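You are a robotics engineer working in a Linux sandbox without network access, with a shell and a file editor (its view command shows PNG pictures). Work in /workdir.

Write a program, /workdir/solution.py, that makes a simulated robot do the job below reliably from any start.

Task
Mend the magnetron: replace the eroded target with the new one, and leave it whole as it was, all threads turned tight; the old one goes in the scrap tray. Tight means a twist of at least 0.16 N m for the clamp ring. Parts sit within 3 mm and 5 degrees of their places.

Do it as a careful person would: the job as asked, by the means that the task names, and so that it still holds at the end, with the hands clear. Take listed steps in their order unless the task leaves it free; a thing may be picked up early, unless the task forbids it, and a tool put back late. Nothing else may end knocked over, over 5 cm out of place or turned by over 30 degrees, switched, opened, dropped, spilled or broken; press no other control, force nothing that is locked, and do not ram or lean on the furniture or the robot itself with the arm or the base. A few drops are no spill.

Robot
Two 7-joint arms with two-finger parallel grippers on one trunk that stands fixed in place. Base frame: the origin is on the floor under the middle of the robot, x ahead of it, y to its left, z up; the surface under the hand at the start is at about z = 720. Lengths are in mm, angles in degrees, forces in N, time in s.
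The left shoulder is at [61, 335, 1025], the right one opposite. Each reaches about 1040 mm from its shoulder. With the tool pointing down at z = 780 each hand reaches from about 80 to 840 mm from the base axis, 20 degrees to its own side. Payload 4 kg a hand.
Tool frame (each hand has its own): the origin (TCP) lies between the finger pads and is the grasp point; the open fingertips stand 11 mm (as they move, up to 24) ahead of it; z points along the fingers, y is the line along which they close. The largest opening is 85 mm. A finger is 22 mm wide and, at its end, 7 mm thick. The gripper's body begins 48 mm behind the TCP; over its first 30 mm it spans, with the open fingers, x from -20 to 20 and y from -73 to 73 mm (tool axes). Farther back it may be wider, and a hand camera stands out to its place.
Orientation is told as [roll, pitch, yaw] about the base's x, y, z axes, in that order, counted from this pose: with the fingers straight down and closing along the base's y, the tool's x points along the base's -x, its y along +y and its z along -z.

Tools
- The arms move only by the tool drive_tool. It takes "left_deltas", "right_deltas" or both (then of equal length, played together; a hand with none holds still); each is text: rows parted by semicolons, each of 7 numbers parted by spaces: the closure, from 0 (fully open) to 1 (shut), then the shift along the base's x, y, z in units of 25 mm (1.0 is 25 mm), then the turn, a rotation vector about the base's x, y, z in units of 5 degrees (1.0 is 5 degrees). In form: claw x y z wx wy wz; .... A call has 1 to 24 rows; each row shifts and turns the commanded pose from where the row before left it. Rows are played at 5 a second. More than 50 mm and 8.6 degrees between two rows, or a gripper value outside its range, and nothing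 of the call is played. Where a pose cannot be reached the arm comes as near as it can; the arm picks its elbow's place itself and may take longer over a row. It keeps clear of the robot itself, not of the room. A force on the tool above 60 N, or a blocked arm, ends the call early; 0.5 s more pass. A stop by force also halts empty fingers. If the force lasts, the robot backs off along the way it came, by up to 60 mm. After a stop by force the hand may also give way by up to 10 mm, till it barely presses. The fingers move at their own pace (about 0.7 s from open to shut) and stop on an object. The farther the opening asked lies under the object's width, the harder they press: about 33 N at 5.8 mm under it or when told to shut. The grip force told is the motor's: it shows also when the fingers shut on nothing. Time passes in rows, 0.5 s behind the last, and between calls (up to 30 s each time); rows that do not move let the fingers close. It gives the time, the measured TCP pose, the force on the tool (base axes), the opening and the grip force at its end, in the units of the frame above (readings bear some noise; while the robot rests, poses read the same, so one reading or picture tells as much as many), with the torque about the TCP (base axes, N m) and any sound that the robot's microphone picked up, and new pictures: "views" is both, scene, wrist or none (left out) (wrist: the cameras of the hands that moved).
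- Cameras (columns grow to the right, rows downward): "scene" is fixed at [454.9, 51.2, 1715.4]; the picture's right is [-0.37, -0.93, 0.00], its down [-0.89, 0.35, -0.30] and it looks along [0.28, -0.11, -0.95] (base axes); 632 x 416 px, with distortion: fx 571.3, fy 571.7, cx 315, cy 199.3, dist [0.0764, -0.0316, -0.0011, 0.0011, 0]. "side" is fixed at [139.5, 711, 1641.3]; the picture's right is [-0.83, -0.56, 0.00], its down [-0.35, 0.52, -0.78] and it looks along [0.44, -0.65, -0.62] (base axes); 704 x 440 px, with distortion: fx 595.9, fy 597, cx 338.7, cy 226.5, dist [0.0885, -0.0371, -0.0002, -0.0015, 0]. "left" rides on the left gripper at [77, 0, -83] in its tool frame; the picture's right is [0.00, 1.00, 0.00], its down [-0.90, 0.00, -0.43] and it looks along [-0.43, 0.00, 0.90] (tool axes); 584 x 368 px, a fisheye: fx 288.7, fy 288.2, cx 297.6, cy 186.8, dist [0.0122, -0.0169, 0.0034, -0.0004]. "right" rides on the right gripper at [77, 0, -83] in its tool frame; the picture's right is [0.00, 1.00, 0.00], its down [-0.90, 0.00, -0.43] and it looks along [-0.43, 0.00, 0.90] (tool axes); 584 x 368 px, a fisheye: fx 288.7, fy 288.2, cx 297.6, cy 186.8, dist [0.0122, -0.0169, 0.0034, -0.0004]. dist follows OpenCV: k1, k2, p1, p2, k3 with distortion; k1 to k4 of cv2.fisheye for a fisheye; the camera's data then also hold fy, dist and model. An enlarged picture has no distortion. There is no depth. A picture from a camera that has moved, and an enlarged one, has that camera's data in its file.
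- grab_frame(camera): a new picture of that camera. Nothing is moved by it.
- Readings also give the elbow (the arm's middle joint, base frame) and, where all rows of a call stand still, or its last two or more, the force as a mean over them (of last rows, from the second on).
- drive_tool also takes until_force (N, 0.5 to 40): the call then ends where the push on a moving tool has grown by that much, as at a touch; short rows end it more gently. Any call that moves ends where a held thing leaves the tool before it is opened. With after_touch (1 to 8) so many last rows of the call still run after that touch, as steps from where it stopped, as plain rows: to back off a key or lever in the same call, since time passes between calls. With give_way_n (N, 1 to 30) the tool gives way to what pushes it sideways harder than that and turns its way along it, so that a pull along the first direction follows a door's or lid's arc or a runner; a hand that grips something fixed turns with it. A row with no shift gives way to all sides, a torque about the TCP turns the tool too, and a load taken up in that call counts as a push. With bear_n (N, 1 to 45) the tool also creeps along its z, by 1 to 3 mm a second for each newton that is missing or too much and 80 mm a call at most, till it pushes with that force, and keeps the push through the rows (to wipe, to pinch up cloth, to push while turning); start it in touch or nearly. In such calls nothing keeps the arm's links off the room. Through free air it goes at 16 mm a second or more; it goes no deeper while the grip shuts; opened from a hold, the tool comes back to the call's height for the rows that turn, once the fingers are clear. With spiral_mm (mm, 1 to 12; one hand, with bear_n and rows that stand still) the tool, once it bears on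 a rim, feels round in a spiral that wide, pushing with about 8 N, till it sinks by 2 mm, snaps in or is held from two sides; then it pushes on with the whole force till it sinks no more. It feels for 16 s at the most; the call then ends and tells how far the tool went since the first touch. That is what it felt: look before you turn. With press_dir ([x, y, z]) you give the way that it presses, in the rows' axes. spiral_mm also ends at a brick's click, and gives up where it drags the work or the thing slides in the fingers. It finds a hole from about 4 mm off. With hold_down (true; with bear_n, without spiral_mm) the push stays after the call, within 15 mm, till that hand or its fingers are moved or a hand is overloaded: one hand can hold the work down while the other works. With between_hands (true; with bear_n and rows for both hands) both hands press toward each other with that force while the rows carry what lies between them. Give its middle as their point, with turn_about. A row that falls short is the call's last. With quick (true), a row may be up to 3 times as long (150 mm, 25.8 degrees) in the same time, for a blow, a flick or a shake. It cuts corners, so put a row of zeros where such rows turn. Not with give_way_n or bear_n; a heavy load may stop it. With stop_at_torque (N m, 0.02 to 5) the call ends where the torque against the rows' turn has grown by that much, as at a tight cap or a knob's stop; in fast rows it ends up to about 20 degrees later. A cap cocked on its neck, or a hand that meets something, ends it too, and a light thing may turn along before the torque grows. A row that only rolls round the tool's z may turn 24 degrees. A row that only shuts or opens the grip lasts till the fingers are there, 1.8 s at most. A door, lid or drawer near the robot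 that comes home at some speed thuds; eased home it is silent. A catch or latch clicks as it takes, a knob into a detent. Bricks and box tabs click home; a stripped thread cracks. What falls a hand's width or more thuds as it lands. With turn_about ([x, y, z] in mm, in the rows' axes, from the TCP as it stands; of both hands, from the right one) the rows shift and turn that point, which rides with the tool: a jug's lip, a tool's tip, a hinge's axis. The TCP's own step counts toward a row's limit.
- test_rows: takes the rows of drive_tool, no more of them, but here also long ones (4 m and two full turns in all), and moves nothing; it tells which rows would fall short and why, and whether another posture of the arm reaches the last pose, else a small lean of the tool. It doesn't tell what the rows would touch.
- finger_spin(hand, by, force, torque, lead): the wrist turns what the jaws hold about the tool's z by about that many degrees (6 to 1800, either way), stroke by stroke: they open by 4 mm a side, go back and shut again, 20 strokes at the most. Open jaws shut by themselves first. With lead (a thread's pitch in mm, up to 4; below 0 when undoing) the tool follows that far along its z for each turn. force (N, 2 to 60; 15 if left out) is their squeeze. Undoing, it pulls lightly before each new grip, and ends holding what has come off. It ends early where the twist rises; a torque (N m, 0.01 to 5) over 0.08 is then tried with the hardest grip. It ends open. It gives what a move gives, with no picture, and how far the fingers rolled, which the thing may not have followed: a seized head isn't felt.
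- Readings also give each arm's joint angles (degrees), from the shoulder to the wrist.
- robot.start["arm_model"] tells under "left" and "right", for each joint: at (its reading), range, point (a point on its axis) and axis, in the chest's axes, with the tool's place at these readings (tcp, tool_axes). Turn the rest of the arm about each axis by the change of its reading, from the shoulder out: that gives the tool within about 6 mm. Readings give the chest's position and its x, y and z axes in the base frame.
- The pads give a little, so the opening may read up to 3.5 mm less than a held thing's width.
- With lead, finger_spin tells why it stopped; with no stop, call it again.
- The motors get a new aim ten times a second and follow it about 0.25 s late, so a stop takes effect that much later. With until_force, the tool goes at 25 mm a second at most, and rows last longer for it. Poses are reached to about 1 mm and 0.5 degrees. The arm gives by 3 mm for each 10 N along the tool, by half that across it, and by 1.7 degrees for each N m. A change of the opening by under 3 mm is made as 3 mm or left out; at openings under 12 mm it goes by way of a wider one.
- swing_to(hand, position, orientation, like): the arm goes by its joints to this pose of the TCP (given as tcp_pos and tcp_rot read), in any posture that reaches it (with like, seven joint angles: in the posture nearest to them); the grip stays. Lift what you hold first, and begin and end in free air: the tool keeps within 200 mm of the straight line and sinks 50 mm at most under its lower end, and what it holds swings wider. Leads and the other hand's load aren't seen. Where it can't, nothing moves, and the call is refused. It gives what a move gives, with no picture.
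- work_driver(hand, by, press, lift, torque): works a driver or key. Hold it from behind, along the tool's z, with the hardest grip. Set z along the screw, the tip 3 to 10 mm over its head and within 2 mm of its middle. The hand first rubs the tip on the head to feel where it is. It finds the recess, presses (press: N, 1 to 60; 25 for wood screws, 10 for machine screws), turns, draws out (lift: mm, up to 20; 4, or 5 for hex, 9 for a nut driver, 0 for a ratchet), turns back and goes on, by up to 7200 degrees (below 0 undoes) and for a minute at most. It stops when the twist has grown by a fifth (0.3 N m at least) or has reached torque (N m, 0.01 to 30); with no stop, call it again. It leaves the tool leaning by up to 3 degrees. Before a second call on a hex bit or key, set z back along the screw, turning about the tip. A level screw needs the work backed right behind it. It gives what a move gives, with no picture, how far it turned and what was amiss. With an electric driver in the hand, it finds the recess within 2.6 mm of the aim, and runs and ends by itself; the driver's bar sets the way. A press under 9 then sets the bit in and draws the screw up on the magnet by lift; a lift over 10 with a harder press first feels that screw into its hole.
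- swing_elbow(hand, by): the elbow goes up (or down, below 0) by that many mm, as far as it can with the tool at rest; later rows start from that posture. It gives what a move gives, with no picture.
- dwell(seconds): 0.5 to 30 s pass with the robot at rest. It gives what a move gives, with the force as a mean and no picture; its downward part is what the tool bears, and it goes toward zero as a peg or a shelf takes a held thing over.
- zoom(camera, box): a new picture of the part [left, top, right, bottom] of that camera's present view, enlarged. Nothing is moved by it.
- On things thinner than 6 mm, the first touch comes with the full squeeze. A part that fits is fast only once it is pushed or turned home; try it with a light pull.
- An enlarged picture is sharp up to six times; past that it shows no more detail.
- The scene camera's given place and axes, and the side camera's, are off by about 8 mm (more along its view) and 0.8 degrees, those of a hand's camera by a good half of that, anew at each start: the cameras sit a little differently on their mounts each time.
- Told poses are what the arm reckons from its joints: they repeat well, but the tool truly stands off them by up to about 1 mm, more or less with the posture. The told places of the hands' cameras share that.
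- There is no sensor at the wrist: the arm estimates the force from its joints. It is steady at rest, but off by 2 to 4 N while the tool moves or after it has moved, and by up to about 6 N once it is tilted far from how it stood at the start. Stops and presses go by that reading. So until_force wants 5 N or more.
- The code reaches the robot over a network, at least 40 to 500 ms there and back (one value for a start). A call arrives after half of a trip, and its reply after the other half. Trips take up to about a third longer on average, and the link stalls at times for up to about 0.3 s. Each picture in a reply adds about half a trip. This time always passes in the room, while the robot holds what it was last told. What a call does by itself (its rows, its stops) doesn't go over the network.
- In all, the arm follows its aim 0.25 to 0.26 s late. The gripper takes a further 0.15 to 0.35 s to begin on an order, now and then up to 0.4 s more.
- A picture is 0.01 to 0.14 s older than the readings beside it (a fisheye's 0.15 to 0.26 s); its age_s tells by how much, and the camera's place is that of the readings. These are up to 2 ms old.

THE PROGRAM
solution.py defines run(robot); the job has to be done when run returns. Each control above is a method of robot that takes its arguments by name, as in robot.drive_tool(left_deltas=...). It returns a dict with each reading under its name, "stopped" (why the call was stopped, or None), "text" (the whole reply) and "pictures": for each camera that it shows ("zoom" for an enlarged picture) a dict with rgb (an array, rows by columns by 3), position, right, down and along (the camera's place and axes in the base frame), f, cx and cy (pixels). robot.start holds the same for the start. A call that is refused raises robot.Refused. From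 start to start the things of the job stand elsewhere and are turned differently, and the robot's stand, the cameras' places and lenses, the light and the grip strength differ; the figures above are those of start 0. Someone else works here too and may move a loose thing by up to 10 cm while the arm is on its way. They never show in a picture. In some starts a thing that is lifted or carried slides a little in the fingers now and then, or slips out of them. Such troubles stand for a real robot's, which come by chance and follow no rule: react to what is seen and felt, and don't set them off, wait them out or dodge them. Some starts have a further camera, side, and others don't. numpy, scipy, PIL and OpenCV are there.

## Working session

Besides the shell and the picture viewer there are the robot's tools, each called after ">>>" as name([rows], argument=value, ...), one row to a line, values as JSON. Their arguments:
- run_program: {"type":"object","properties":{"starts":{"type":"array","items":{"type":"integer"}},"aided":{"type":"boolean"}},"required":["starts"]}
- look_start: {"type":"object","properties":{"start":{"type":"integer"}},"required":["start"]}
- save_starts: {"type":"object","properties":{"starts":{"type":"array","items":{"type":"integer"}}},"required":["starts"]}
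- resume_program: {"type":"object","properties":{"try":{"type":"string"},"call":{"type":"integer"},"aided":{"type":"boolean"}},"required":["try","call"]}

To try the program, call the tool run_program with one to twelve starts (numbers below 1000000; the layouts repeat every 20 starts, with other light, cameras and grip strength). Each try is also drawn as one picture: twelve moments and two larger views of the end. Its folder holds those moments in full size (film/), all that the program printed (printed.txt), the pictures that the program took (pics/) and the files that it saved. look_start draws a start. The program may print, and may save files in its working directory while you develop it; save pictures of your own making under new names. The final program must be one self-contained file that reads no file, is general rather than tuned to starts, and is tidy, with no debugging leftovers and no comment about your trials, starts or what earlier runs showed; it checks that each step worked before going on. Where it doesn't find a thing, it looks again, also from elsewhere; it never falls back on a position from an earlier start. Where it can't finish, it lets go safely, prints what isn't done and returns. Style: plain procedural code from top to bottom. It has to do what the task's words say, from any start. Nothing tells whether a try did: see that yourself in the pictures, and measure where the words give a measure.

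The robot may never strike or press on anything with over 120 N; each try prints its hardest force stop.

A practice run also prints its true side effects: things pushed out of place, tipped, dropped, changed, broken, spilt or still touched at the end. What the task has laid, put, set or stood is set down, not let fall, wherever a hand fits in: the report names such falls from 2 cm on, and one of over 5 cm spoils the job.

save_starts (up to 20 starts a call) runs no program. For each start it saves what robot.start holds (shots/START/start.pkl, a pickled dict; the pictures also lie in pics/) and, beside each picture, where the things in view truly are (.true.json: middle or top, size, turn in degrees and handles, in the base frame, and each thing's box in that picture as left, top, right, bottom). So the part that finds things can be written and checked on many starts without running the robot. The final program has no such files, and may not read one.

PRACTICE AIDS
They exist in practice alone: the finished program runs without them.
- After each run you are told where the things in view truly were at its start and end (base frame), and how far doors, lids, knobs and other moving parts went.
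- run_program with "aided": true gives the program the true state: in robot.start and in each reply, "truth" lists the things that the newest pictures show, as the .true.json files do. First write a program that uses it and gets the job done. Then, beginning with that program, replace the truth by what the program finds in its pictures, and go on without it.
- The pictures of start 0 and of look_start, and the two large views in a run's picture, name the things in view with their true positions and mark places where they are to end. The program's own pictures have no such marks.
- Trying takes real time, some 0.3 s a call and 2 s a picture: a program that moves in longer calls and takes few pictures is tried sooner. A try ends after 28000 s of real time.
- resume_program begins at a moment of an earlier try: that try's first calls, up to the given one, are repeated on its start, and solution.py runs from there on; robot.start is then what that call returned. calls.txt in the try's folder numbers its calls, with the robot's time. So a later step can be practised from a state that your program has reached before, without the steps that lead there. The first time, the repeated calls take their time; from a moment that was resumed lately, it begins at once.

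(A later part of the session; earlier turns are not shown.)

```bash
cd /workdir && wc -l dev/main.py && sed -n 1,380p dev/main.py
```

```text
1067 dev/main.py
"""Replaces the target of a magnetron sputter gun.

The chimney and the ground shield are lifted off, the clamp ring is unscrewed, the eroded target goes
into the scrap tray, the new one into the cathode, and the gun is built up again.

Every part is round. Its pose is (foot, axis): the middle of its lower face and the way its top points.
A hand's pose is [x, y, z, yaw, lean, roll]; moves end with no roll, so the fingers close along a level line.
Lengths are in mm and angles in degrees, in the base frame.
"""
import cv2
import numpy as np
from scipy.ndimage import map_coordinates
from scipy.spatial.transform import Rotation as Rot

TABLE = 720.0
TRAVEL_Z, EXAMINE_Z, OVERVIEW_Z = TABLE + 150, TABLE + 165, TABLE + 310
UP = np.array([0.0, 0.0, 1.0])
TOOL_DOWN = np.diag([-1.0, 1.0, -1.0])
SIDE = {"left": 1, "right": -1}
ARM_LENGTH, FOLDED_LENGTH, HAND_LENGTH = 728.0, 255.0, 309.0
# Joint angles of a stowed arm.
ELBOW_OUT = [-70, 30, -80, 95, 28, 80, 140]

# Half sections of the round things, as corners (radius, height above the foot). Each corner shows as a circle,
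# so the old target has two more, for the edges of its eroded track.
SECTION = {
    "cathode": [(0, 0), (51.75, 0), (51.75, 13.2), (30.1, 13.2), (30.1, 26), (26.1, 26), (26.1, 45), (22.6, 46.5),
                (22.6, 49.6), (21.6, 51), (21.6, 63.2), (20, 64.1), (19.3, 62.5), (0, 62.5)],
    "old target": [(0, 0), (19, 0), (19, 7.7), (18.7, 8), (15.55, 8), (5.55, 8), (0, 8)],
    "new target": [(0, 0), (19, 0), (19, 7.7), (18.7, 8), (0, 8)],
    "ring": [(22.85, 0), (25, 0), (25, 19.4), (16, 19.4), (16, 16.4), (21.85, 16.4), (21.85, 1.1)],
    "shield": [(27.7, 0), (29.6, 0), (29.6, 52), (21.4, 52), (21.4, 56), (20.3, 58.5), (18, 58.5), (18, 49.3),
               (26.65, 49.3), (26.65, 1.4)],
    "chimney": [(21.85, 0), (25, 0), (28, 34), (24.9, 34)],
}
# Hues of the copper and brass parts.
HUES = {"old target": (13, 42), "new target": (13, 42), "ring": (35, 63)}
RADIUS = {name: max(r for r, _ in corners) for name, corners in SECTION.items()}
HEIGHT = {name: max(z for _, z in corners) for name, corners in SECTION.items()}
# Height of each foot above the table in the whole gun, and of the grasp point above the foot.
SEAT = {"cathode": 0, "old target": 62.3, "new target": 62.3, "ring": 54, "shield": 26, "chimney": 78}
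GRIP = {"old target": 25.5, "new target": 25.5, "ring": 24, "shield": 43, "chimney": 31}
DISCS = ["old target", "new target"]
WHOLE_GUN = ["cathode", "old target", "ring", "shield", "chimney"]
THREAD_LENGTH, PITCH, STROKE, TIGHT_TORQUE = 6.0, 2.0, 240, 0.4
TRAY_SIZE, TRAY_RIM, TRAY_FLOOR, STAND_HEIGHT = (130, 100), 25, 4, 24
# A part is turned over by taking it at the first lean and setting it down at the second.
TURNING_LEANS = (50, -40)
# Shares of an outline that a picture has to show for a thing to count as perhaps there, there, surely there.
PERHAPS, SEEN, SURE = 0.36, 0.46, 0.58
# How far from an outline its edges are sought, round by round.
WIDE_WINDOWS, NARROW_WINDOWS = (3, 2.5, 2, 1.5, 1, 0.7, 0.5, 0.5), (1.2, 1, 0.7, 0.5, 0.5)

now = {}        # the latest readings
aim = {}        # hand: commanded pose
claw = {}       # hand: commanded closure
mount = {}      # hand: its first picture and the tool's pose at that time
mount_fix = {}  # hand: measured error of its camera's mount, in tool axes
gun_for = {}    # hand: the gun's foot as that hand reckons it
where = {}      # round thing: (foot, axis) as last seen
scene = {}      # the tray, the spare's stand, places found blocked and the hand last used


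# ---------------------------------------------------------------- geometry

def unit(v):
    return v / (np.linalg.norm(v, axis=-1, keepdims=True) + 1e-12)


def at_height(point, z):
    return np.array([point[0], point[1], z], float)


def level_distance(a, b):
    return float(np.hypot(a[0] - b[0], a[1] - b[1]))


def tilt_of(axis):
    return float(np.degrees(np.arccos(np.clip(axis[2], -1, 1))))


def direction(yaw, tilt):
    return attitude(yaw, tilt).apply(UP)


def attitude(yaw, lean, roll=0):
    return Rot.from_euler("xyz", [roll, lean, yaw], degrees=True)


def frame_of(axis):
    side = unit(np.cross(axis, [0.31, 0.83, 0.46]))
    return np.stack([side, np.cross(axis, side), axis], 1)


def underside(name, axis):
    """Height of a part's lowest point above its foot."""
    return min(z * axis[2] - r * np.hypot(axis[0], axis[1]) for r, z in SECTION[name])


def resting_foot(name, axis, place):
    """The foot of a part that has this axis and rests with its middle over place."""
    return place - at_height(axis * HEIGHT[name] / 2, underside(name, axis))


def middle_of(name):
    foot, axis = where[name]
    return foot + axis * HEIGHT[name] / 2


def top_of(name):
    foot, axis = where[name]
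    return foot[2] - underside(name, -axis)


def bottom_of(name):
    foot, axis = where[name]
    return foot[2] + underside(name, axis)


def is_on_gun(name):
    return level_distance(middle_of(name), where["cathode"][0]) < 10


def is_in_tray(point):
    middle, yaw = scene["tray"]
    return (abs(attitude(-yaw, 0).apply(point - middle)[:2]) < np.array(TRAY_SIZE) / 2 - 10).all()


# ---------------------------------------------------------------- finding outlines in pictures

def project(pic, points):
    d = np.asarray(points, float) - pic["position"]
    x, y, z = d @ pic["right"], d @ pic["down"], d @ pic["along"]
    if pic.get("model") == "fisheye":
        r = np.hypot(x, y) + 1e-9
        angle = np.arctan2(r, z)
        scale = angle * np.polyval([*pic["dist"][::-1], 1], angle * angle) / r
    else:
        scale = 1 / np.maximum(z, 1)
    return np.stack([pic["cx"] + pic["f"] * x * scale, pic["cy"] + pic.get("fy", pic["f"]) * y * scale], -1)


def shape_of(*names):
    """The sections of one thing, or of a stack of the gun's parts, with a raster of what is solid."""
    sections = [np.array(SECTION[name], float) + [0, SEAT[name] - SEAT[names[0]]] for name in names]
    solid = np.zeros((600, 280), np.uint8)
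    for section in sections:
        cv2.fillPoly(solid, [np.round(section * 4).astype(np.int32)], 1)
    return {"sections": sections, "solid": cv2.erode(solid, np.ones((5, 5), np.uint8)) > 0,
            "height": max(section[:, 1].max() for section in sections), "hues": HUES.get(names[0])}


def visible_outline(pic, shape, foot, axis, spacing):
    """Points along the rims and flanks that the camera sees, with their pixels, normals and shares of the whole."""
    frame = frame_of(axis)
    eye = (pic["position"] - foot) @ frame
    distance, bearing = np.hypot(eye[0], eye[1]), np.arctan2(eye[1], eye[0])
    points, tangents = [], []
    for section in shape["sections"]:
        for (r, z), (next_r, next_z) in zip(section, np.roll(section, -1, 0)):
            if r > 0:
                a = np.arange(0, 2 * np.pi, spacing / r)
                points.append(np.stack([r * np.cos(a), r * np.sin(a), z + 0 * a], 1))
                tangents.append(np.stack([-np.sin(a), np.cos(a), 0 * a], 1))
            if next_z - z > 5:
                r_at_eye = r + (next_r - r) * (eye[2] - z) / (next_z - z)
                steps = np.arange(spacing / 2, next_z - z, spacing)[:, None] / (next_z - z)
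                for sign in (-1, 1) if abs(r_at_eye) < distance else ():
                    a = bearing + sign * np.arccos(r_at_eye / distance)
                    start = np.array([r * np.cos(a), r * np.sin(a), z])
                    flank = np.array([next_r * np.cos(a), next_r * np.sin(a), next_z]) - start
                    points.append(start + steps * flank)
                    tangents.append(np.tile(unit(flank), (len(steps), 1)))
    points, tangents = np.concatenate(points), np.concatenate(tangents)
    rays = points[:, None] + unit(eye - points)[:, None] * np.arange(1, 100, 1.5)[:, None]
    rows = np.clip(np.round(rays[..., 2] * 4), -1, 599).astype(int)
    columns = np.clip(np.round(np.hypot(rays[..., 0], rays[..., 1]) * 4), 0, 279).astype(int)
    seen = ~shape["solid"][rows, columns].any(1)
    points, tangents = foot + points[seen] @ frame.T, tangents[seen] @ frame.T
    pixels = project(pic, points)
    along = project(pic, points + 0.1 * tangents) - pixels
    normals, length = unit(along[:, ::-1] * [1, -1]), np.linalg.norm(along, axis=1) + 1e-9
    # Each direction of edge counts alike, so that parallel lines alone make no match.
    shares = length / (np.square(np.square(normals @ normals.T)) @ length + 1e-9)
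    return points, pixels, normals, shares / shares.sum()


def edge_tensor(pic):
    if "tensor" not in pic:
        smooth = cv2.GaussianBlur(16 * np.sqrt(pic["rgb"].astype(np.float32)), (0, 0), 1.0)
        gx, gy = cv2.Sobel(smooth, -1, 1, 0) / 8, cv2.Sobel(smooth, -1, 0, 1) / 8
        pic["tensor"] = (gx * gx).sum(2), (gx * gy).sum(2), (gy * gy).sum(2)
    return pic["tensor"]


def edge_directions(pic, blur):
    """Cosine and sine of twice the direction of the edges, blurred by so many pixels."""
    blur = max(1, round(2 * blur)) / 2
    if ("directions", blur) not in pic:
        xx, xy, yy = edge_tensor(pic)
        pic["directions", blur] = [cv2.GaussianBlur(f / (xx + yy + 9), (0, 0), blur) for f in (xx - yy, 2 * xy)]
    return pic["directions", blur]


def colour_match(pic, shape, outlines, shares, blur):
    """For each outline, 1 if a third of it or more runs along the shape's colour, else less."""
    if not shape["hues"]:
        return np.ones(len(outlines))
    key = shape["hues"], max(1, round(blur))
    if key not in pic:
        hue, saturation, _ = cv2.split(cv2.cvtColor(pic["rgb"].astype(np.float32), cv2.COLOR_RGB2HSV))
        is_coloured = (hue > shape["hues"][0]) & (hue < shape["hues"][1]) & (saturation > 0.25)
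        pic[key] = np.minimum(1, 4 * cv2.GaussianBlur(is_coloured.astype(np.float32), (0, 0), key[1]))
    return np.minimum(1, 3 * cv2.remap(pic[key], outlines.astype(np.float32), None, cv2.INTER_LINEAR) @ shares)


def scan(pic, shape, foot, axis, radius, step):
    """Slides an outline sideways over the picture; returns the best (score, foot, axis)."""
    points, pixels, normals, shares = visible_outline(pic, shape, foot, axis, 6.0)
    span = np.arange(-radius, radius + 0.1, step)
    shifts = np.stack(np.meshgrid(span, span), -1).reshape(-1, 2)
    slopes = np.stack([(project(pic, points + way) - pixels).ravel() for way in np.eye(3)[:2]])
    shifted = (shifts.astype(np.float32) @ slopes.astype(np.float32)).reshape(len(shifts), -1, 2)
    shifted += pixels.astype(np.float32)
    blur = 0.5 * step * pic["f"] / np.linalg.norm(foot - pic["position"])
    cos2, sin2 = (cv2.remap(field, shifted, None, cv2.INTER_LINEAR) for field in edge_directions(pic, blur))
    nx, ny = normals.T
    scores = cos2 @ (shares * (nx * nx - ny * ny)) + sin2 @ (shares * 2 * nx * ny)
    scores *= colour_match(pic, shape, shifted, shares, blur)
    return scores.max(), foot + at_height(shifts[scores.argmax()], 0), axis


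def nearest_edges(pic, pixels, normals, reach):
    """For each pixel, the way along its normal to the likeliest edge within reach, and that edge's strength."""
    offsets = np.arange(-np.ceil(2 * reach) - 1, np.ceil(2 * reach) + 1.5) / 2
    lines = pixels[:, None] + normals[:, None] * offsets[:, None]
    xx, xy, yy = (map_coordinates(t, [lines[..., 1], lines[..., 0]], order=1) for t in edge_tensor(pic))
    nx, ny = normals[:, :1], normals[:, 1:]
    across = np.maximum(xx * nx * nx + 2 * xy * nx * ny + yy * ny * ny, 0)
    slope = np.sqrt(across)
    before, here, after = slope[:, :-2], slope[:, 1:-1], slope[:, 2:]
    strength = ((here >= before) & (here > after) & (across > 0.85 * (xx + yy))[:, 1:-1]) * here / (here + 3)
    column = (strength * np.exp(-0.5 * (offsets[1:-1] / reach) ** 2)).argmax(1)
    best = np.arange(len(pixels)), column
    peak = (before[best] - after[best]) / (before[best] - 2 * here[best] + after[best] - 1e-9)
    return offsets[column + 1] + 0.25 * np.clip(peak, -1, 1), strength[best]


def fit(pics, shape, foot, axis, windows=WIDE_WINDOWS, slack=8.0):
    """Moves and tilts an outline onto the edges of the pictures; returns (score, foot, axis)."""
    frame, half = frame_of(axis), shape["height"] / 2
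    first_middle, change = foot + half * axis, np.zeros(5)
    for window in windows:
        rows, sides, scores = [np.eye(5) / slack], [-change / slack], []
        for pic in pics:
            points, pixels, normals, shares = visible_outline(pic, shape, foot, axis, 2.5)
            reach = max(1.0, window * pic["f"] / np.linalg.norm(first_middle - pic["position"]))
            offsets, strength = nearest_edges(pic, pixels, normals, reach)
            match = strength / (1 + (offsets / (0.6 * reach)) ** 2)
            motions = [*np.eye(3), *(np.radians(np.cross(frame[:, k], points - foot - half * axis)) for k in (0, 1))]
            slopes = [100 * ((project(pic, points + 0.01 * motion) - pixels) * normals).sum(1) for motion in motions]
            weights = np.sqrt(match) / (1.5 * reach)
            rows.append(np.stack(slopes, 1) * weights[:, None])
            sides.append(offsets * weights)
            scores.append(match @ shares * colour_match(pic, shape, pixels[None], shares, 3)[0])
        change = change + np.linalg.lstsq(np.concatenate(rows), np.concatenate(sides), rcond=None)[0]
        axis = Rot.from_rotvec(frame[:, :2] @ change[3:], degrees=True).apply(frame[:, 2])
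        foot = first_middle + change[:3] - half * axis
    return float(np.mean(scores)), foot, axis


def best_first(found):
    """Sorts matches by their scores; of two that are nearly as good, the one that stands straight comes first."""
    return sorted(found, key=lambda one: min(0.05, 0.008 * tilt_of(abs(one[2]))) - one[0])


def match_near(pics, shape, foot, axis, radius, rise):
    """Fits a shape that is within radius sideways and rise upward or downward of a pose."""
    guesses = best_first(scan(pics[-1], shape, foot + z * UP, axis, radius, 1.0) for z in range(-rise, rise + 1, 2))
    close_fits = [fit(pics, shape, *guess[1:], NARROW_WINDOWS, 3) for guess in guesses[:4]]
    return best_first(close_fits + [fit(pics, shape, *guess[1:]) for guess in guesses[:2]])[0]


def resting_axes(name):
    """The axes of a part that stands, is upside down or lies on its flank."""
    lying = 85 if name == "chimney" else 90
    return [UP, -UP] + [direction(yaw, lying) for yaw in range(0, 360, 15)]


def identify(pics, name, place):
    """Finds a part in any pose near a place; returns (score, foot, axis)."""
    shape, gun = shape_of(name), where["cathode"][0]
    highest = top_of_gun(name) - TABLE if level_distance(place, gun) < 70 else STAND_HEIGHT
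    floors = [at_height(place, TABLE + height) for height in np.arange(0, highest + 7, 12)]
    leaning = [direction(yaw, tilt) for tilt in (18, 36, 54, 72, 108, 126, 144, 162) for yaw in range(0, 360, 24)]
    found, best = [], (0.0, place, UP)
    for axes in (resting_axes(name), leaning):
        for pic in pics:
            on_table, higher = (possible(name, [scan(pic, shape, resting_foot(name, axis, floor), axis, 40, 2.5)
                                                for axis in axes for floor in some])
                                for some in (floors[:1], floors[1:]))
            fits = possible(name, [fit([pic], shape, *guess[1:]) for guess in on_table[:6] + higher[:8]])
            found += [fit(pics, shape, *one[1:]) for one in fits[:4]]
        for _, foot, axis in possible(name, found)[:1]:
            straightened = np.sign(axis[2]) * UP if tilt_of(abs(axis)) < 15 else axis
            found.append(match_near(pics, shape, foot, straightened, 8, 6))
        found = possible(name, found)
        if not found:
            continue
        scores = [fit([pic], shape, *found[0][1:], NARROW_WINDOWS, 2)[0] for pic in pics]
        score = min(scores) if name in DISCS else np.mean(scores)
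        # The shield mirrors what is round it, so less of its outline shows.
        best = (score + 0.07 * (name == "shield"), *found[0][1:])
        if best[0] > SURE:
            break
    return best


def settled(pics, name, foot, axis):
    """A disc's height and tilt are hard to see: one that is near enough is taken to lie flat on its support."""
    if name not in DISCS:
        return foot, axis
    if axis[2] < 0:
        foot, axis = foot + axis * HEIGHT[name], -axis
    if level_distance(foot, where["cathode"][0]) < 25:
        support = TABLE + SEAT[name]
    elif is_in_tray(foot):
        support = TABLE + TRAY_FLOOR
    else:
        support = TABLE + STAND_HEIGHT * (foot[2] > TABLE + STAND_HEIGHT / 2)
    if tilt_of(axis) > 5 or abs(foot[2] - support) > 4:
        return foot, axis
    sight = unit(sum(unit(foot - pic["position"]) for pic in pics))
    foot = foot + sight * (support - foot[2]) / sight[2]
    return fit(pics, shape_of(name), foot, UP, NARROW_WINDOWS, np.array([2, 2, 1e-3, 1e-3, 1e-3]))[1:]


def possible(name, found):
    """The matches, best first, that are neither sunk into the table or the gun nor where another part is."""
    kept = []
    for score, foot, axis in found:
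        middle, lowest = foot + axis * HEIGHT[name] / 2, foot[2] + underside(name, axis) - TABLE
        if level_distance(middle, where["cathode"][0]) < 25:
            is_free = lowest > SEAT[name] - 3
        else:
            is_free = all(np.linalg.norm(middle - middle_of(other)) > 20 for other in where if other != name)
        if is_free and lowest > -8:
            kept.append((score, foot, axis))
    return best_first(kept)


def likely_places(pic, shape, poses, count):
    """The middles of the best matches in a hand's wide picture; poses are (foot from the place, axis)."""
    matches = []
    for dx in range(-396, 397, 72):
        for dy in range(-396, 397, 72):
            place = at_height(pic["position"] + [dx, dy, 0], TABLE)
            if 0.1 < project(pic, place)[1] / len(pic["rgb"]) < 0.66:
                matches += [scan(pic, shape, place + foot, axis, 36, 3) for foot, axis in poses]
    places = []
    for _, foot, axis in best_first(matches):
        middle = foot + axis * shape["height"] / 2
        if len(places) < count and all(level_distance(middle, place) > 35 for place in places):
            places.append(middle)
    return places


def match_tray(pic, place, radius):
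    """Lays the tray's rectangle over what is red; returns (score, middle of its floor, yaw)."""
    span = np.arange(-radius - 90, radius + 91, 2.0)
    points = np.stack(np.meshgrid(span + place[0], span + place[1], [TABLE + TRAY_RIM]), -1)[:, :, 0]
    view = cv2.remap(pic["rgb"], project(pic, points).astype(np.float32), None, cv2.INTER_LINEAR).astype(np.float32)
    red, green, blue = np.moveaxis(view, -1, 0)
    is_red = (red > 1.45 * green + 10) & (green < 1.35 * blue + 10)
    # The black fingers, and what lies outside the picture, count neither way.
    votes = np.where(is_red, 1, -1 * (view.max(-1) > 75)).astype(np.float32)
    x, y = np.meshgrid(*[np.arange(-84, 85, 2.0)] * 2)
    found = []
    for yaw in range(0, 180, 3):
        along, across = (x * way[0] + y * way[1] for way in (direction(yaw, 90), direction(yaw + 90, 90)))
```

```bash
cd /workdir && sed -n 380,760p dev/main.py
```

```text
        along, across = (x * way[0] + y * way[1] for way in (direction(yaw, 90), direction(yaw + 90, 90)))
        inside = ((abs(along) < TRAY_SIZE[0] / 2) & (abs(across) < TRAY_SIZE[1] / 2)).astype(np.float32)
        scores = cv2.filter2D(votes, -1, inside / inside.sum(), borderType=cv2.BORDER_CONSTANT)
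        _, score, _, (column, row) = cv2.minMaxLoc(scores)
        found.append((score, at_height(points[row, column], TABLE + TRAY_FLOOR), yaw))
    return max(found, key=lambda one: one[0])


# ---------------------------------------------------------------- moving the hands

def tool(hand):
    """The measured grasp point and the tool's axes."""
    return np.array(now[hand + "_tcp_pos"], float), attitude(*now[hand + "_tcp_rot"][::-1]).as_matrix() @ TOOL_DOWN


def take_up_aim(hand, about_yaw):
    """Goes on from the measured pose, as the robot does after it has stopped or fallen short."""
    roll, lean, yaw = now[hand + "_tcp_rot"]
    aim[hand] = np.r_[now[hand + "_tcp_pos"], yaw + 360 * round((about_yaw - yaw) / 360), lean, roll]


def play(robot, hand, poses, **options):
    """Drives a hand through poses; returns why the robot stopped early, or None."""
    for first in range(0, len(poses), 24):
        rows, first_yaw = [], aim[hand][3]
        for pose in poses[first:first + 24]:
            shift, turn = pose[:3] - aim[hand][:3], attitude(*pose[3:]) * attitude(*aim[hand][3:]).inv()
            rows.append(" ".join("%.4f" % v for v in [claw[hand], *shift / 25, *turn.as_rotvec(degrees=True) / 5]))
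            aim[hand] = pose
        now.update(robot.drive_tool(**{hand + "_deltas": ";".join(rows)}, **options))
        if now["stopped"] or "out of reach" in now["text"]:
            take_up_aim(hand, (first_yaw + aim[hand][3]) / 2)
            break
    return now["stopped"]


def go(robot, hand, position=None, yaw=None, lean=None, step=40, **options):
    """Moves in a straight line, by at most step a row; what is left out stays as it is."""
    start = aim[hand]
    end = np.r_[start[:3] if position is None else position,
                start[3] if yaw is None else yaw, start[4] if lean is None else lean, 0]
    shift, turn = np.linalg.norm(end[:3] - start[:3]), np.linalg.norm(end[3:] - start[3:])
    only_yaws = shift < 3 and start[4] == start[5] == end[4] == 0
    count = int(np.ceil(max(1, shift / step, turn / (15 if only_yaws else 7.5))))
    return play(robot, hand, list(np.linspace(start, end, count + 1)[1:]), **options)


def set_fingers(robot, hand, opening):
    claw[hand] = 1 - opening / 85
    play(robot, hand, [aim[hand]])


def is_at(hand, point, yaw, lean, slack=12):
    """Whether the hand is within slack mm, and about half as many degrees, of a pose."""
    position, axes = tool(hand)
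    askew = abs(axes - attitude(yaw, lean).as_matrix() @ TOOL_DOWN).max()
    return np.linalg.norm(position - point) < slack and askew < slack / 110


def lag(robot, hand):
    """Lets the hand come to rest in free air; returns what is missing to its aim, which is reset if far off."""
    now.update(robot.dwell(seconds=0.5))
    if not is_at(hand, aim[hand][:3], *aim[hand][3:5], slack=3):
        take_up_aim(hand, aim[hand][3])
    return aim[hand][:3] - tool(hand)[0]


def shoulder(hand):
    return np.array([61.0, 335.0 * SIDE[hand], 1025.0])


def spare_reach(hand, point, z=TRAVEL_Z):
    """How much farther out than point a hand can go at this height, with its fingers down."""
    wrist_above_shoulder = z + HAND_LENGTH - shoulder(hand)[2]
    return np.sqrt(ARM_LENGTH ** 2 - wrist_above_shoulder ** 2) - level_distance(point, shoulder(hand))


def reach_margin(hand, point):
    """How far a point lies within a hand's reach, which also ends toward the shoulder."""
    return min(spare_reach(hand, point), level_distance(point, shoulder(hand)) - FOLDED_LENGTH)


def hand_for(*points):
    """The hand that best reaches all the points or else the first; the one in use is preferred."""
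    for wanted in (points, points[:1]):
        margin = {hand: min(reach_margin(hand, point) for point in wanted) for hand in SIDE}
        able = [hand for hand in SIDE if margin[hand] > 0]
        if able:
            return max(able, key=lambda hand: margin[hand] + 110 * (hand == scene["hand"]))
    return max(SIDE, key=margin.get)


def rise(robot, hand):
    if aim[hand][2] < TRAVEL_Z:
        go(robot, hand, at_height(aim[hand], TRAVEL_Z), step=25)


def stow(robot, hand):
    """Takes a hand to its own side, into the posture from which it reaches and turns best."""
    place, yaw = [420.0, 430.0 * SIDE[hand], TABLE + 330], 30.0 * SIDE[hand]
    rise(robot, hand)
    go(robot, hand, place, yaw, 0)
    if abs(np.subtract(now[hand + "_joint angles"], ELBOW_OUT)).max() > 30:
        try:
            now.update(robot.swing_to(hand=hand, position=place, orientation=[0, 0, yaw], like=ELBOW_OUT))
            take_up_aim(hand, yaw)
        except robot.Refused:
            print("The %s arm cannot change its posture and goes on as it is." % hand)


def within_wrist(hand, point, yaw):
    """The yaw nearest to this one that the wrist allows over a point."""
    x, y, _ = point - shoulder(hand)
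    outward = np.degrees(np.arctan2(y, x)) * SIDE[hand]
    return float(np.clip(yaw * SIDE[hand], outward + 12, outward + 305)) * SIDE[hand]


def travel(robot, hand, point, z, yaw=0):
    """Brings an empty hand over a point, or as near as it reaches, with the other hand out of the way."""
    if scene["hand"] not in (hand, None):
        stow(robot, scene["hand"])
    scene["hand"] = hand
    short = min(0, spare_reach(hand, point, max(z, TRAVEL_Z)))
    point = at_height(point, z) + short * unit(at_height(point - shoulder(hand), 0))
    yaw = within_wrist(hand, point, yaw)
    for is_first_attempt in (True, False):
        if level_distance(point, aim[hand]) > 20 or abs(aim[hand][4]) > 3:
            rise(robot, hand)
            if go(robot, hand, at_height(point, max(z, TRAVEL_Z)), yaw, 0):
                raise RuntimeError("the %s arm met something on its way" % hand)
        go(robot, hand, point, yaw, 0, step=25)
        if not is_first_attempt or is_at(hand, point, yaw, 0):
            return
        stow(robot, hand)


# ---------------------------------------------------------------- looking

def corrected(hand, pic):
    position, axes = tool(hand)
    turn, shift = mount_fix.get(hand, (np.eye(3), np.zeros(3)))
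    turn = axes @ turn @ axes.T
    return {**pic, "position": position + turn @ (pic["position"] - position) + axes @ shift,
            **{key: turn @ pic[key] for key in ("right", "down", "along")}}


def wide_view(robot, hand):
    lag(robot, hand)
    return corrected(hand, robot.grab_frame(camera=hand)["pictures"][hand])


def close_up(robot, hand, point, radius):
    """An enlarged picture of what lies within radius of a point."""
    lag(robot, hand)
    (position, axes), (pic, first_position, first_axes) = tool(hand), mount[hand]
    point = first_position + first_axes @ axes.T @ (point - position)
    size = np.array(pic["rgb"].shape[1::-1])
    half = np.clip(radius * pic["f"] / np.linalg.norm(point - pic["position"]), 48, size[1] / 2)
    centre = np.clip(project(pic, point), half, size - half)
    box = [int(v) for v in (*(centre - half), *(centre + half))]
    return corrected(hand, robot.zoom(camera=hand, box=box)["pictures"]["zoom"])


def overviews(robot, near):
    """Yields (hand, wide picture) from over a place, and then from other points above the table."""
    centre = where["cathode"][0] if where else near
    others = [centre + [dx, dy, 0] for dx in (0, -220) for dy in (0, -300, 300, -560, 560)]
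    for point in [near] + sorted(others, key=lambda other: level_distance(other, near)):
        if point is near or level_distance(point, near) > 60:
            hand = hand_for(point)
            travel(robot, hand, np.r_[max(point[0], 330), point[1:]], OVERVIEW_Z)
            yield hand, wide_view(robot, hand)


def find_gun(robot):
    shape = shape_of(*WHOLE_GUN)
    for hand, pic in overviews(robot, np.array([560.0, 0.0, TABLE])):
        for place in likely_places(pic, shape, [(np.zeros(3), UP)], 3):
            close = close_up(robot, hand, place, 85)
            score, foot, axis = match_near([close], shape, at_height(place, TABLE), UP, 12, 10)
            if score > PERHAPS and tilt_of(axis) < 5:
                for name in WHOLE_GUN:
                    where[name] = at_height(foot, TABLE + SEAT[name]), UP
                return
    raise RuntimeError("the magnetron is not to be seen")


def calibrate(robot, hand):
    """Looks at the gun from four sides, which tells its axis and the error of the camera's mount apart."""
    shape = shape_of("cathode", *(name for name in GRIP if name in where and is_on_gun(name)))
    gun, half = where["cathode"][0], shape["height"] / 2
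    views = []
    for yaw in (0, 90, 180, 270):
        travel(robot, hand, gun, EXAMINE_Z, yaw * SIDE[hand])
        score, foot, axis = match_near([close_up(robot, hand, gun + half * UP, 80)], shape, gun, UP, 24, 12)
        position, axes = tool(hand)
        if score > PERHAPS:
            views.append((position, axes, axes.T @ (foot + half * axis - position), axes.T @ axis))
    if len(views) < 3:
        raise RuntimeError("the %s hand's camera cannot make out the magnetron" % hand)
    seen_up, true_up = unit(sum(view[3] for view in views)), unit(sum(view[1].T @ UP for view in views))
    turn = Rot.from_rotvec(np.cross(seen_up, true_up)).as_matrix()
    rows = np.concatenate([np.hstack([axes, -np.eye(3)[:, :2]]) for _, axes, _, _ in views])
    sides = np.concatenate([(TABLE + half) * UP - position - axes @ turn @ seen for position, axes, seen, _ in views])
    solution = np.linalg.lstsq(rows, sides, rcond=None)[0]
    if abs(rows @ solution - sides).max() > 4:
        raise RuntimeError("the %s hand's views of the magnetron do not agree" % hand)
    mount_fix[hand], gun_for[hand] = (turn, solution[:3]), at_height(solution[3:], TABLE)
    for name in [name for name in where if is_on_gun(name)]:
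        where[name] = at_height(gun_for[hand], where[name][0][2]), UP


def find_tray(robot, near):
    for hand, pic in overviews(robot, near):
        score, middle, yaw = match_tray(pic, pic["position"] + [100, 0, 0], 300)
        if score > 0.85:
            scene["tray"] = middle, yaw
            return
    raise RuntimeError("the scrap tray is not to be seen")


def tray_has_moved(robot, hand):
    """Looks at the tray from close above, and notes its place if that is a new one."""
    score, middle, yaw = match_tray(wide_view(robot, hand), scene["tray"][0], 120)
    has_moved = score > 0.3 and level_distance(middle, scene["tray"][0]) > 6
    if has_moved:
        scene["tray"] = middle, yaw
    return has_moved


def glance(robot, hand, name):
    """Looks whether a part stands straight, about where it was last seen; on the gun it has to be centred."""
    foot, axis = where[name]
    if tilt_of(axis) > 10:
        return False
    middle = middle_of(name)
    travel(robot, hand, middle, top_of(name) + 45, aim[hand][3] if level_distance(middle, aim[hand]) < 20 else 0)
    pic = close_up(robot, hand, middle, RADIUS[name] + 32)
    for score, foot, axis in possible(name, [match_near([pic], shape_of(name), foot, UP, 12, 6)]):
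        foot, axis = settled([pic], name, foot, axis)
        if score > SEEN and tilt_of(axis) < 3 and not 2 < level_distance(foot, where["cathode"][0]) < 40:
            where[name] = foot, axis
            return True
    return False


def examine(robot, hand, name, place):
    """Looks from two sides for a part in any pose near a place."""
    pics = []
    for yaw in (90, 0):
        travel(robot, hand, place, EXAMINE_Z, yaw * SIDE[hand])
        pics.append(close_up(robot, hand, place, 85))
    score, foot, axis = identify(pics, name, place)
    if score > SEEN:
        where[name] = settled(pics, name, foot, axis)
    return score > SEEN


def places_to_examine(robot, name, near):
    """Yields the places where pictures from high above seem to show a part."""
    poses = [(resting_foot(name, axis, np.zeros(3)), axis) for axis in resting_axes(name)]
    poses.append((STAND_HEIGHT * UP, UP))
    gun = where["cathode"][0]
    for hand, pic in overviews(robot, near):
        found = []
        for place in likely_places(pic, shape_of(name), poses, 8):
            is_known = any(level_distance(place, middle_of(other)) < 20 for other in where if other != name)
            if not is_known and place[0] < max(gun[0] + 150, scene["tray"][0][0] + 70) and len(found) < 4:
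                found.append(identify([close_up(robot, hand, place, 75)], name, place))
                if found[-1][0] > SURE:
                    break
        yield from (foot + axis * HEIGHT[name] / 2 for score, foot, axis in best_first(found) if score > PERHAPS)


def ready_hand(robot, *points):
    hand = hand_for(*points)
    if hand not in mount_fix:
        calibrate(robot, hand)
    return hand


def locate(robot, name, goal):
    """Finds a part, first where it was last seen; returns the hand that is over it and is to take it to goal."""
    gun = where["cathode"][0]
    near = middle_of(name) if name in where else gun
    if name in where:
        hand = ready_hand(robot, near, goal)
        if glance(robot, hand, name) or examine(robot, hand, name, near):
            return hand
    for place in places_to_examine(robot, name, near):
        hand = ready_hand(robot, place, goal)
        if examine(robot, hand, name, place):
            return hand
    raise RuntimeError("the %s is not to be seen" % name)


# ---------------------------------------------------------------- room for the hand

def top_of_gun(without):
    return max(top_of(name) for name in where if name != without and is_on_gun(name))


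def obstacles(without):
    """All that is known to stand on the table, as upright posts (x, y, radius, top)."""
    gun, (tray, yaw) = where["cathode"][0], scene["tray"]
    posts = [(*gun[:2], RADIUS["cathode"], TABLE + 17), (*gun[:2], 30, top_of_gun(without)),
             (*tray[:2], TRAY_SIZE[1] / 2, tray[2])]
    along, across = direction(yaw, 90) * TRAY_SIZE[0] / 2, direction(yaw + 90, 90) * TRAY_SIZE[1] / 2
    for t in np.linspace(-1, 1, 17):
        walls = (t * along + across, t * along - across, t * across + along, t * across - along)
        posts += [(*(tray + wall)[:2], 2, TABLE + TRAY_RIM) for wall in walls]
    for name in where:
        if name != without and not is_on_gun(name):
            radius = np.hypot(RADIUS[name], np.hypot(*where[name][1][:2]) * HEIGHT[name] / 2)
            posts.append((*middle_of(name)[:2], radius, top_of(name)))
    return np.array(posts + scene["stand"] + scene["blocked"])


def crowding(posts, point, yaw, lean, opening):
    """How far the open hand, taken as a set of balls, comes too near the posts and the table."""
    y = opening / 2
    half = [(6, y + 5, 13, 5), (-6, y + 5, 13, 5), (4, y + 7, 0, 7), (-4, y + 7, 0, 7), (0, y + 7, -15, 10),
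            (0, y + 17, -35, 14), (0, y + 15, -60, 16), (62, 25, -135, 30)]
    balls = np.array(half + [(x, -y, z, r) for x, y, z, r in half]
                     + [(0, 0, -90, 42), (0, 0, -150, 45), (0, 0, -210, 45), (79, 0, -96, 26)])
    centres = point + attitude(yaw, lean).apply(balls[:, :3] @ TOOL_DOWN)
    beside = np.linalg.norm(centres[:, None, :2] - posts[:, :2], axis=2) - posts[:, 2]
    gaps = np.hypot(np.maximum(beside, 0), np.maximum(centres[:, 2:] - posts[:, 3], 0)).min(1) - balls[:, 3]
    over_table = centres[:, 2] - balls[:, 3] - TABLE
    return float(np.square(np.maximum(6 - gaps, 0)).sum() + np.square(np.minimum(over_table, 0)).sum())


def free_spot(name, near, room, ahead, is_handy):
    """The handy point of the table nearest to near that has room round it, so far in front of the gun."""
    gun, posts = where["cathode"][0], obstacles(name)
    spots = [gun + [-dx, dy, 0] for dx in range(ahead, 271, 10) for dy in range(-400, 401, 10)
             if abs(dy) < 240 or dx > 160]
    spots = np.array(spots)
    awkward = np.array([not is_handy(spot) for spot in spots])
    gaps = (np.linalg.norm(spots[:, None, :2] - posts[:, :2], axis=2) - posts[:, 2]).min(1)
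    costs = np.linalg.norm(spots[:, :2] - near[:2], axis=1) + 20 * np.maximum(room - gaps, 0) + 1e4 * awkward
    return spots[costs.argmin()]


def turning_yaw(hand, place):
    """The yaw at which the hand leans across the line from its shoulder, where the wrist is freest."""
    x, y, _ = place - shoulder(hand)
    return np.degrees(np.arctan2(y, x)) + 90 * SIDE[hand]


def grip_point(name, yaw, lean):
    """Where the grasp point goes: toward the end that faces the hand, and clear of what the part rests on."""
    axis, to_hand = where[name][1], direction(yaw, lean)
    along = to_hand @ axis
    lengthwise = np.clip(2 * along, -1, 1) * (GRIP[name] - HEIGHT[name] / 2)
    return middle_of(name) + lengthwise * axis + 7 * (to_hand - along * axis)


def choose_grip(hand, name, failed_yaws):
    """The yaw and lean with most room that take a part along its axis or square to it."""
    (foot, axis), posts = where[name], obstacles(name)
    if tilt_of(abs(axis)) < 5:
        grips = [(within_wrist(hand, foot, 0) + turn * SIDE[hand], 0) for turn in range(0, 180, 10)]
    else:
        bearing = np.degrees(np.arctan2(axis[1], axis[0]))
        yaws = [yaw for yaw in bearing + np.arange(-360, 361, 180) if yaw == within_wrist(hand, foot, yaw)]
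        grips = [(yaw, (np.degrees(np.arctan2(axis @ direction(yaw, 90), axis[2])) + 45) % 90 - 45) for yaw in yaws]

    def cost(grip):
        repeats = sum(np.cos(np.radians(grip[0] - yaw)) ** 8 for yaw in failed_yaws)
        crowded = crowding(posts, grip_point(name, *grip), *grip, 2 * RADIUS[name] + 14)
        return crowded + 40 * repeats + abs(grip[0]) / 200

    return min(grips, key=cost)


# ---------------------------------------------------------------- handling a part

def is_held(hand, name):
    return abs(now[hand + "_opening"] - (2 * RADIUS[name] - 2)) < 4.2
```

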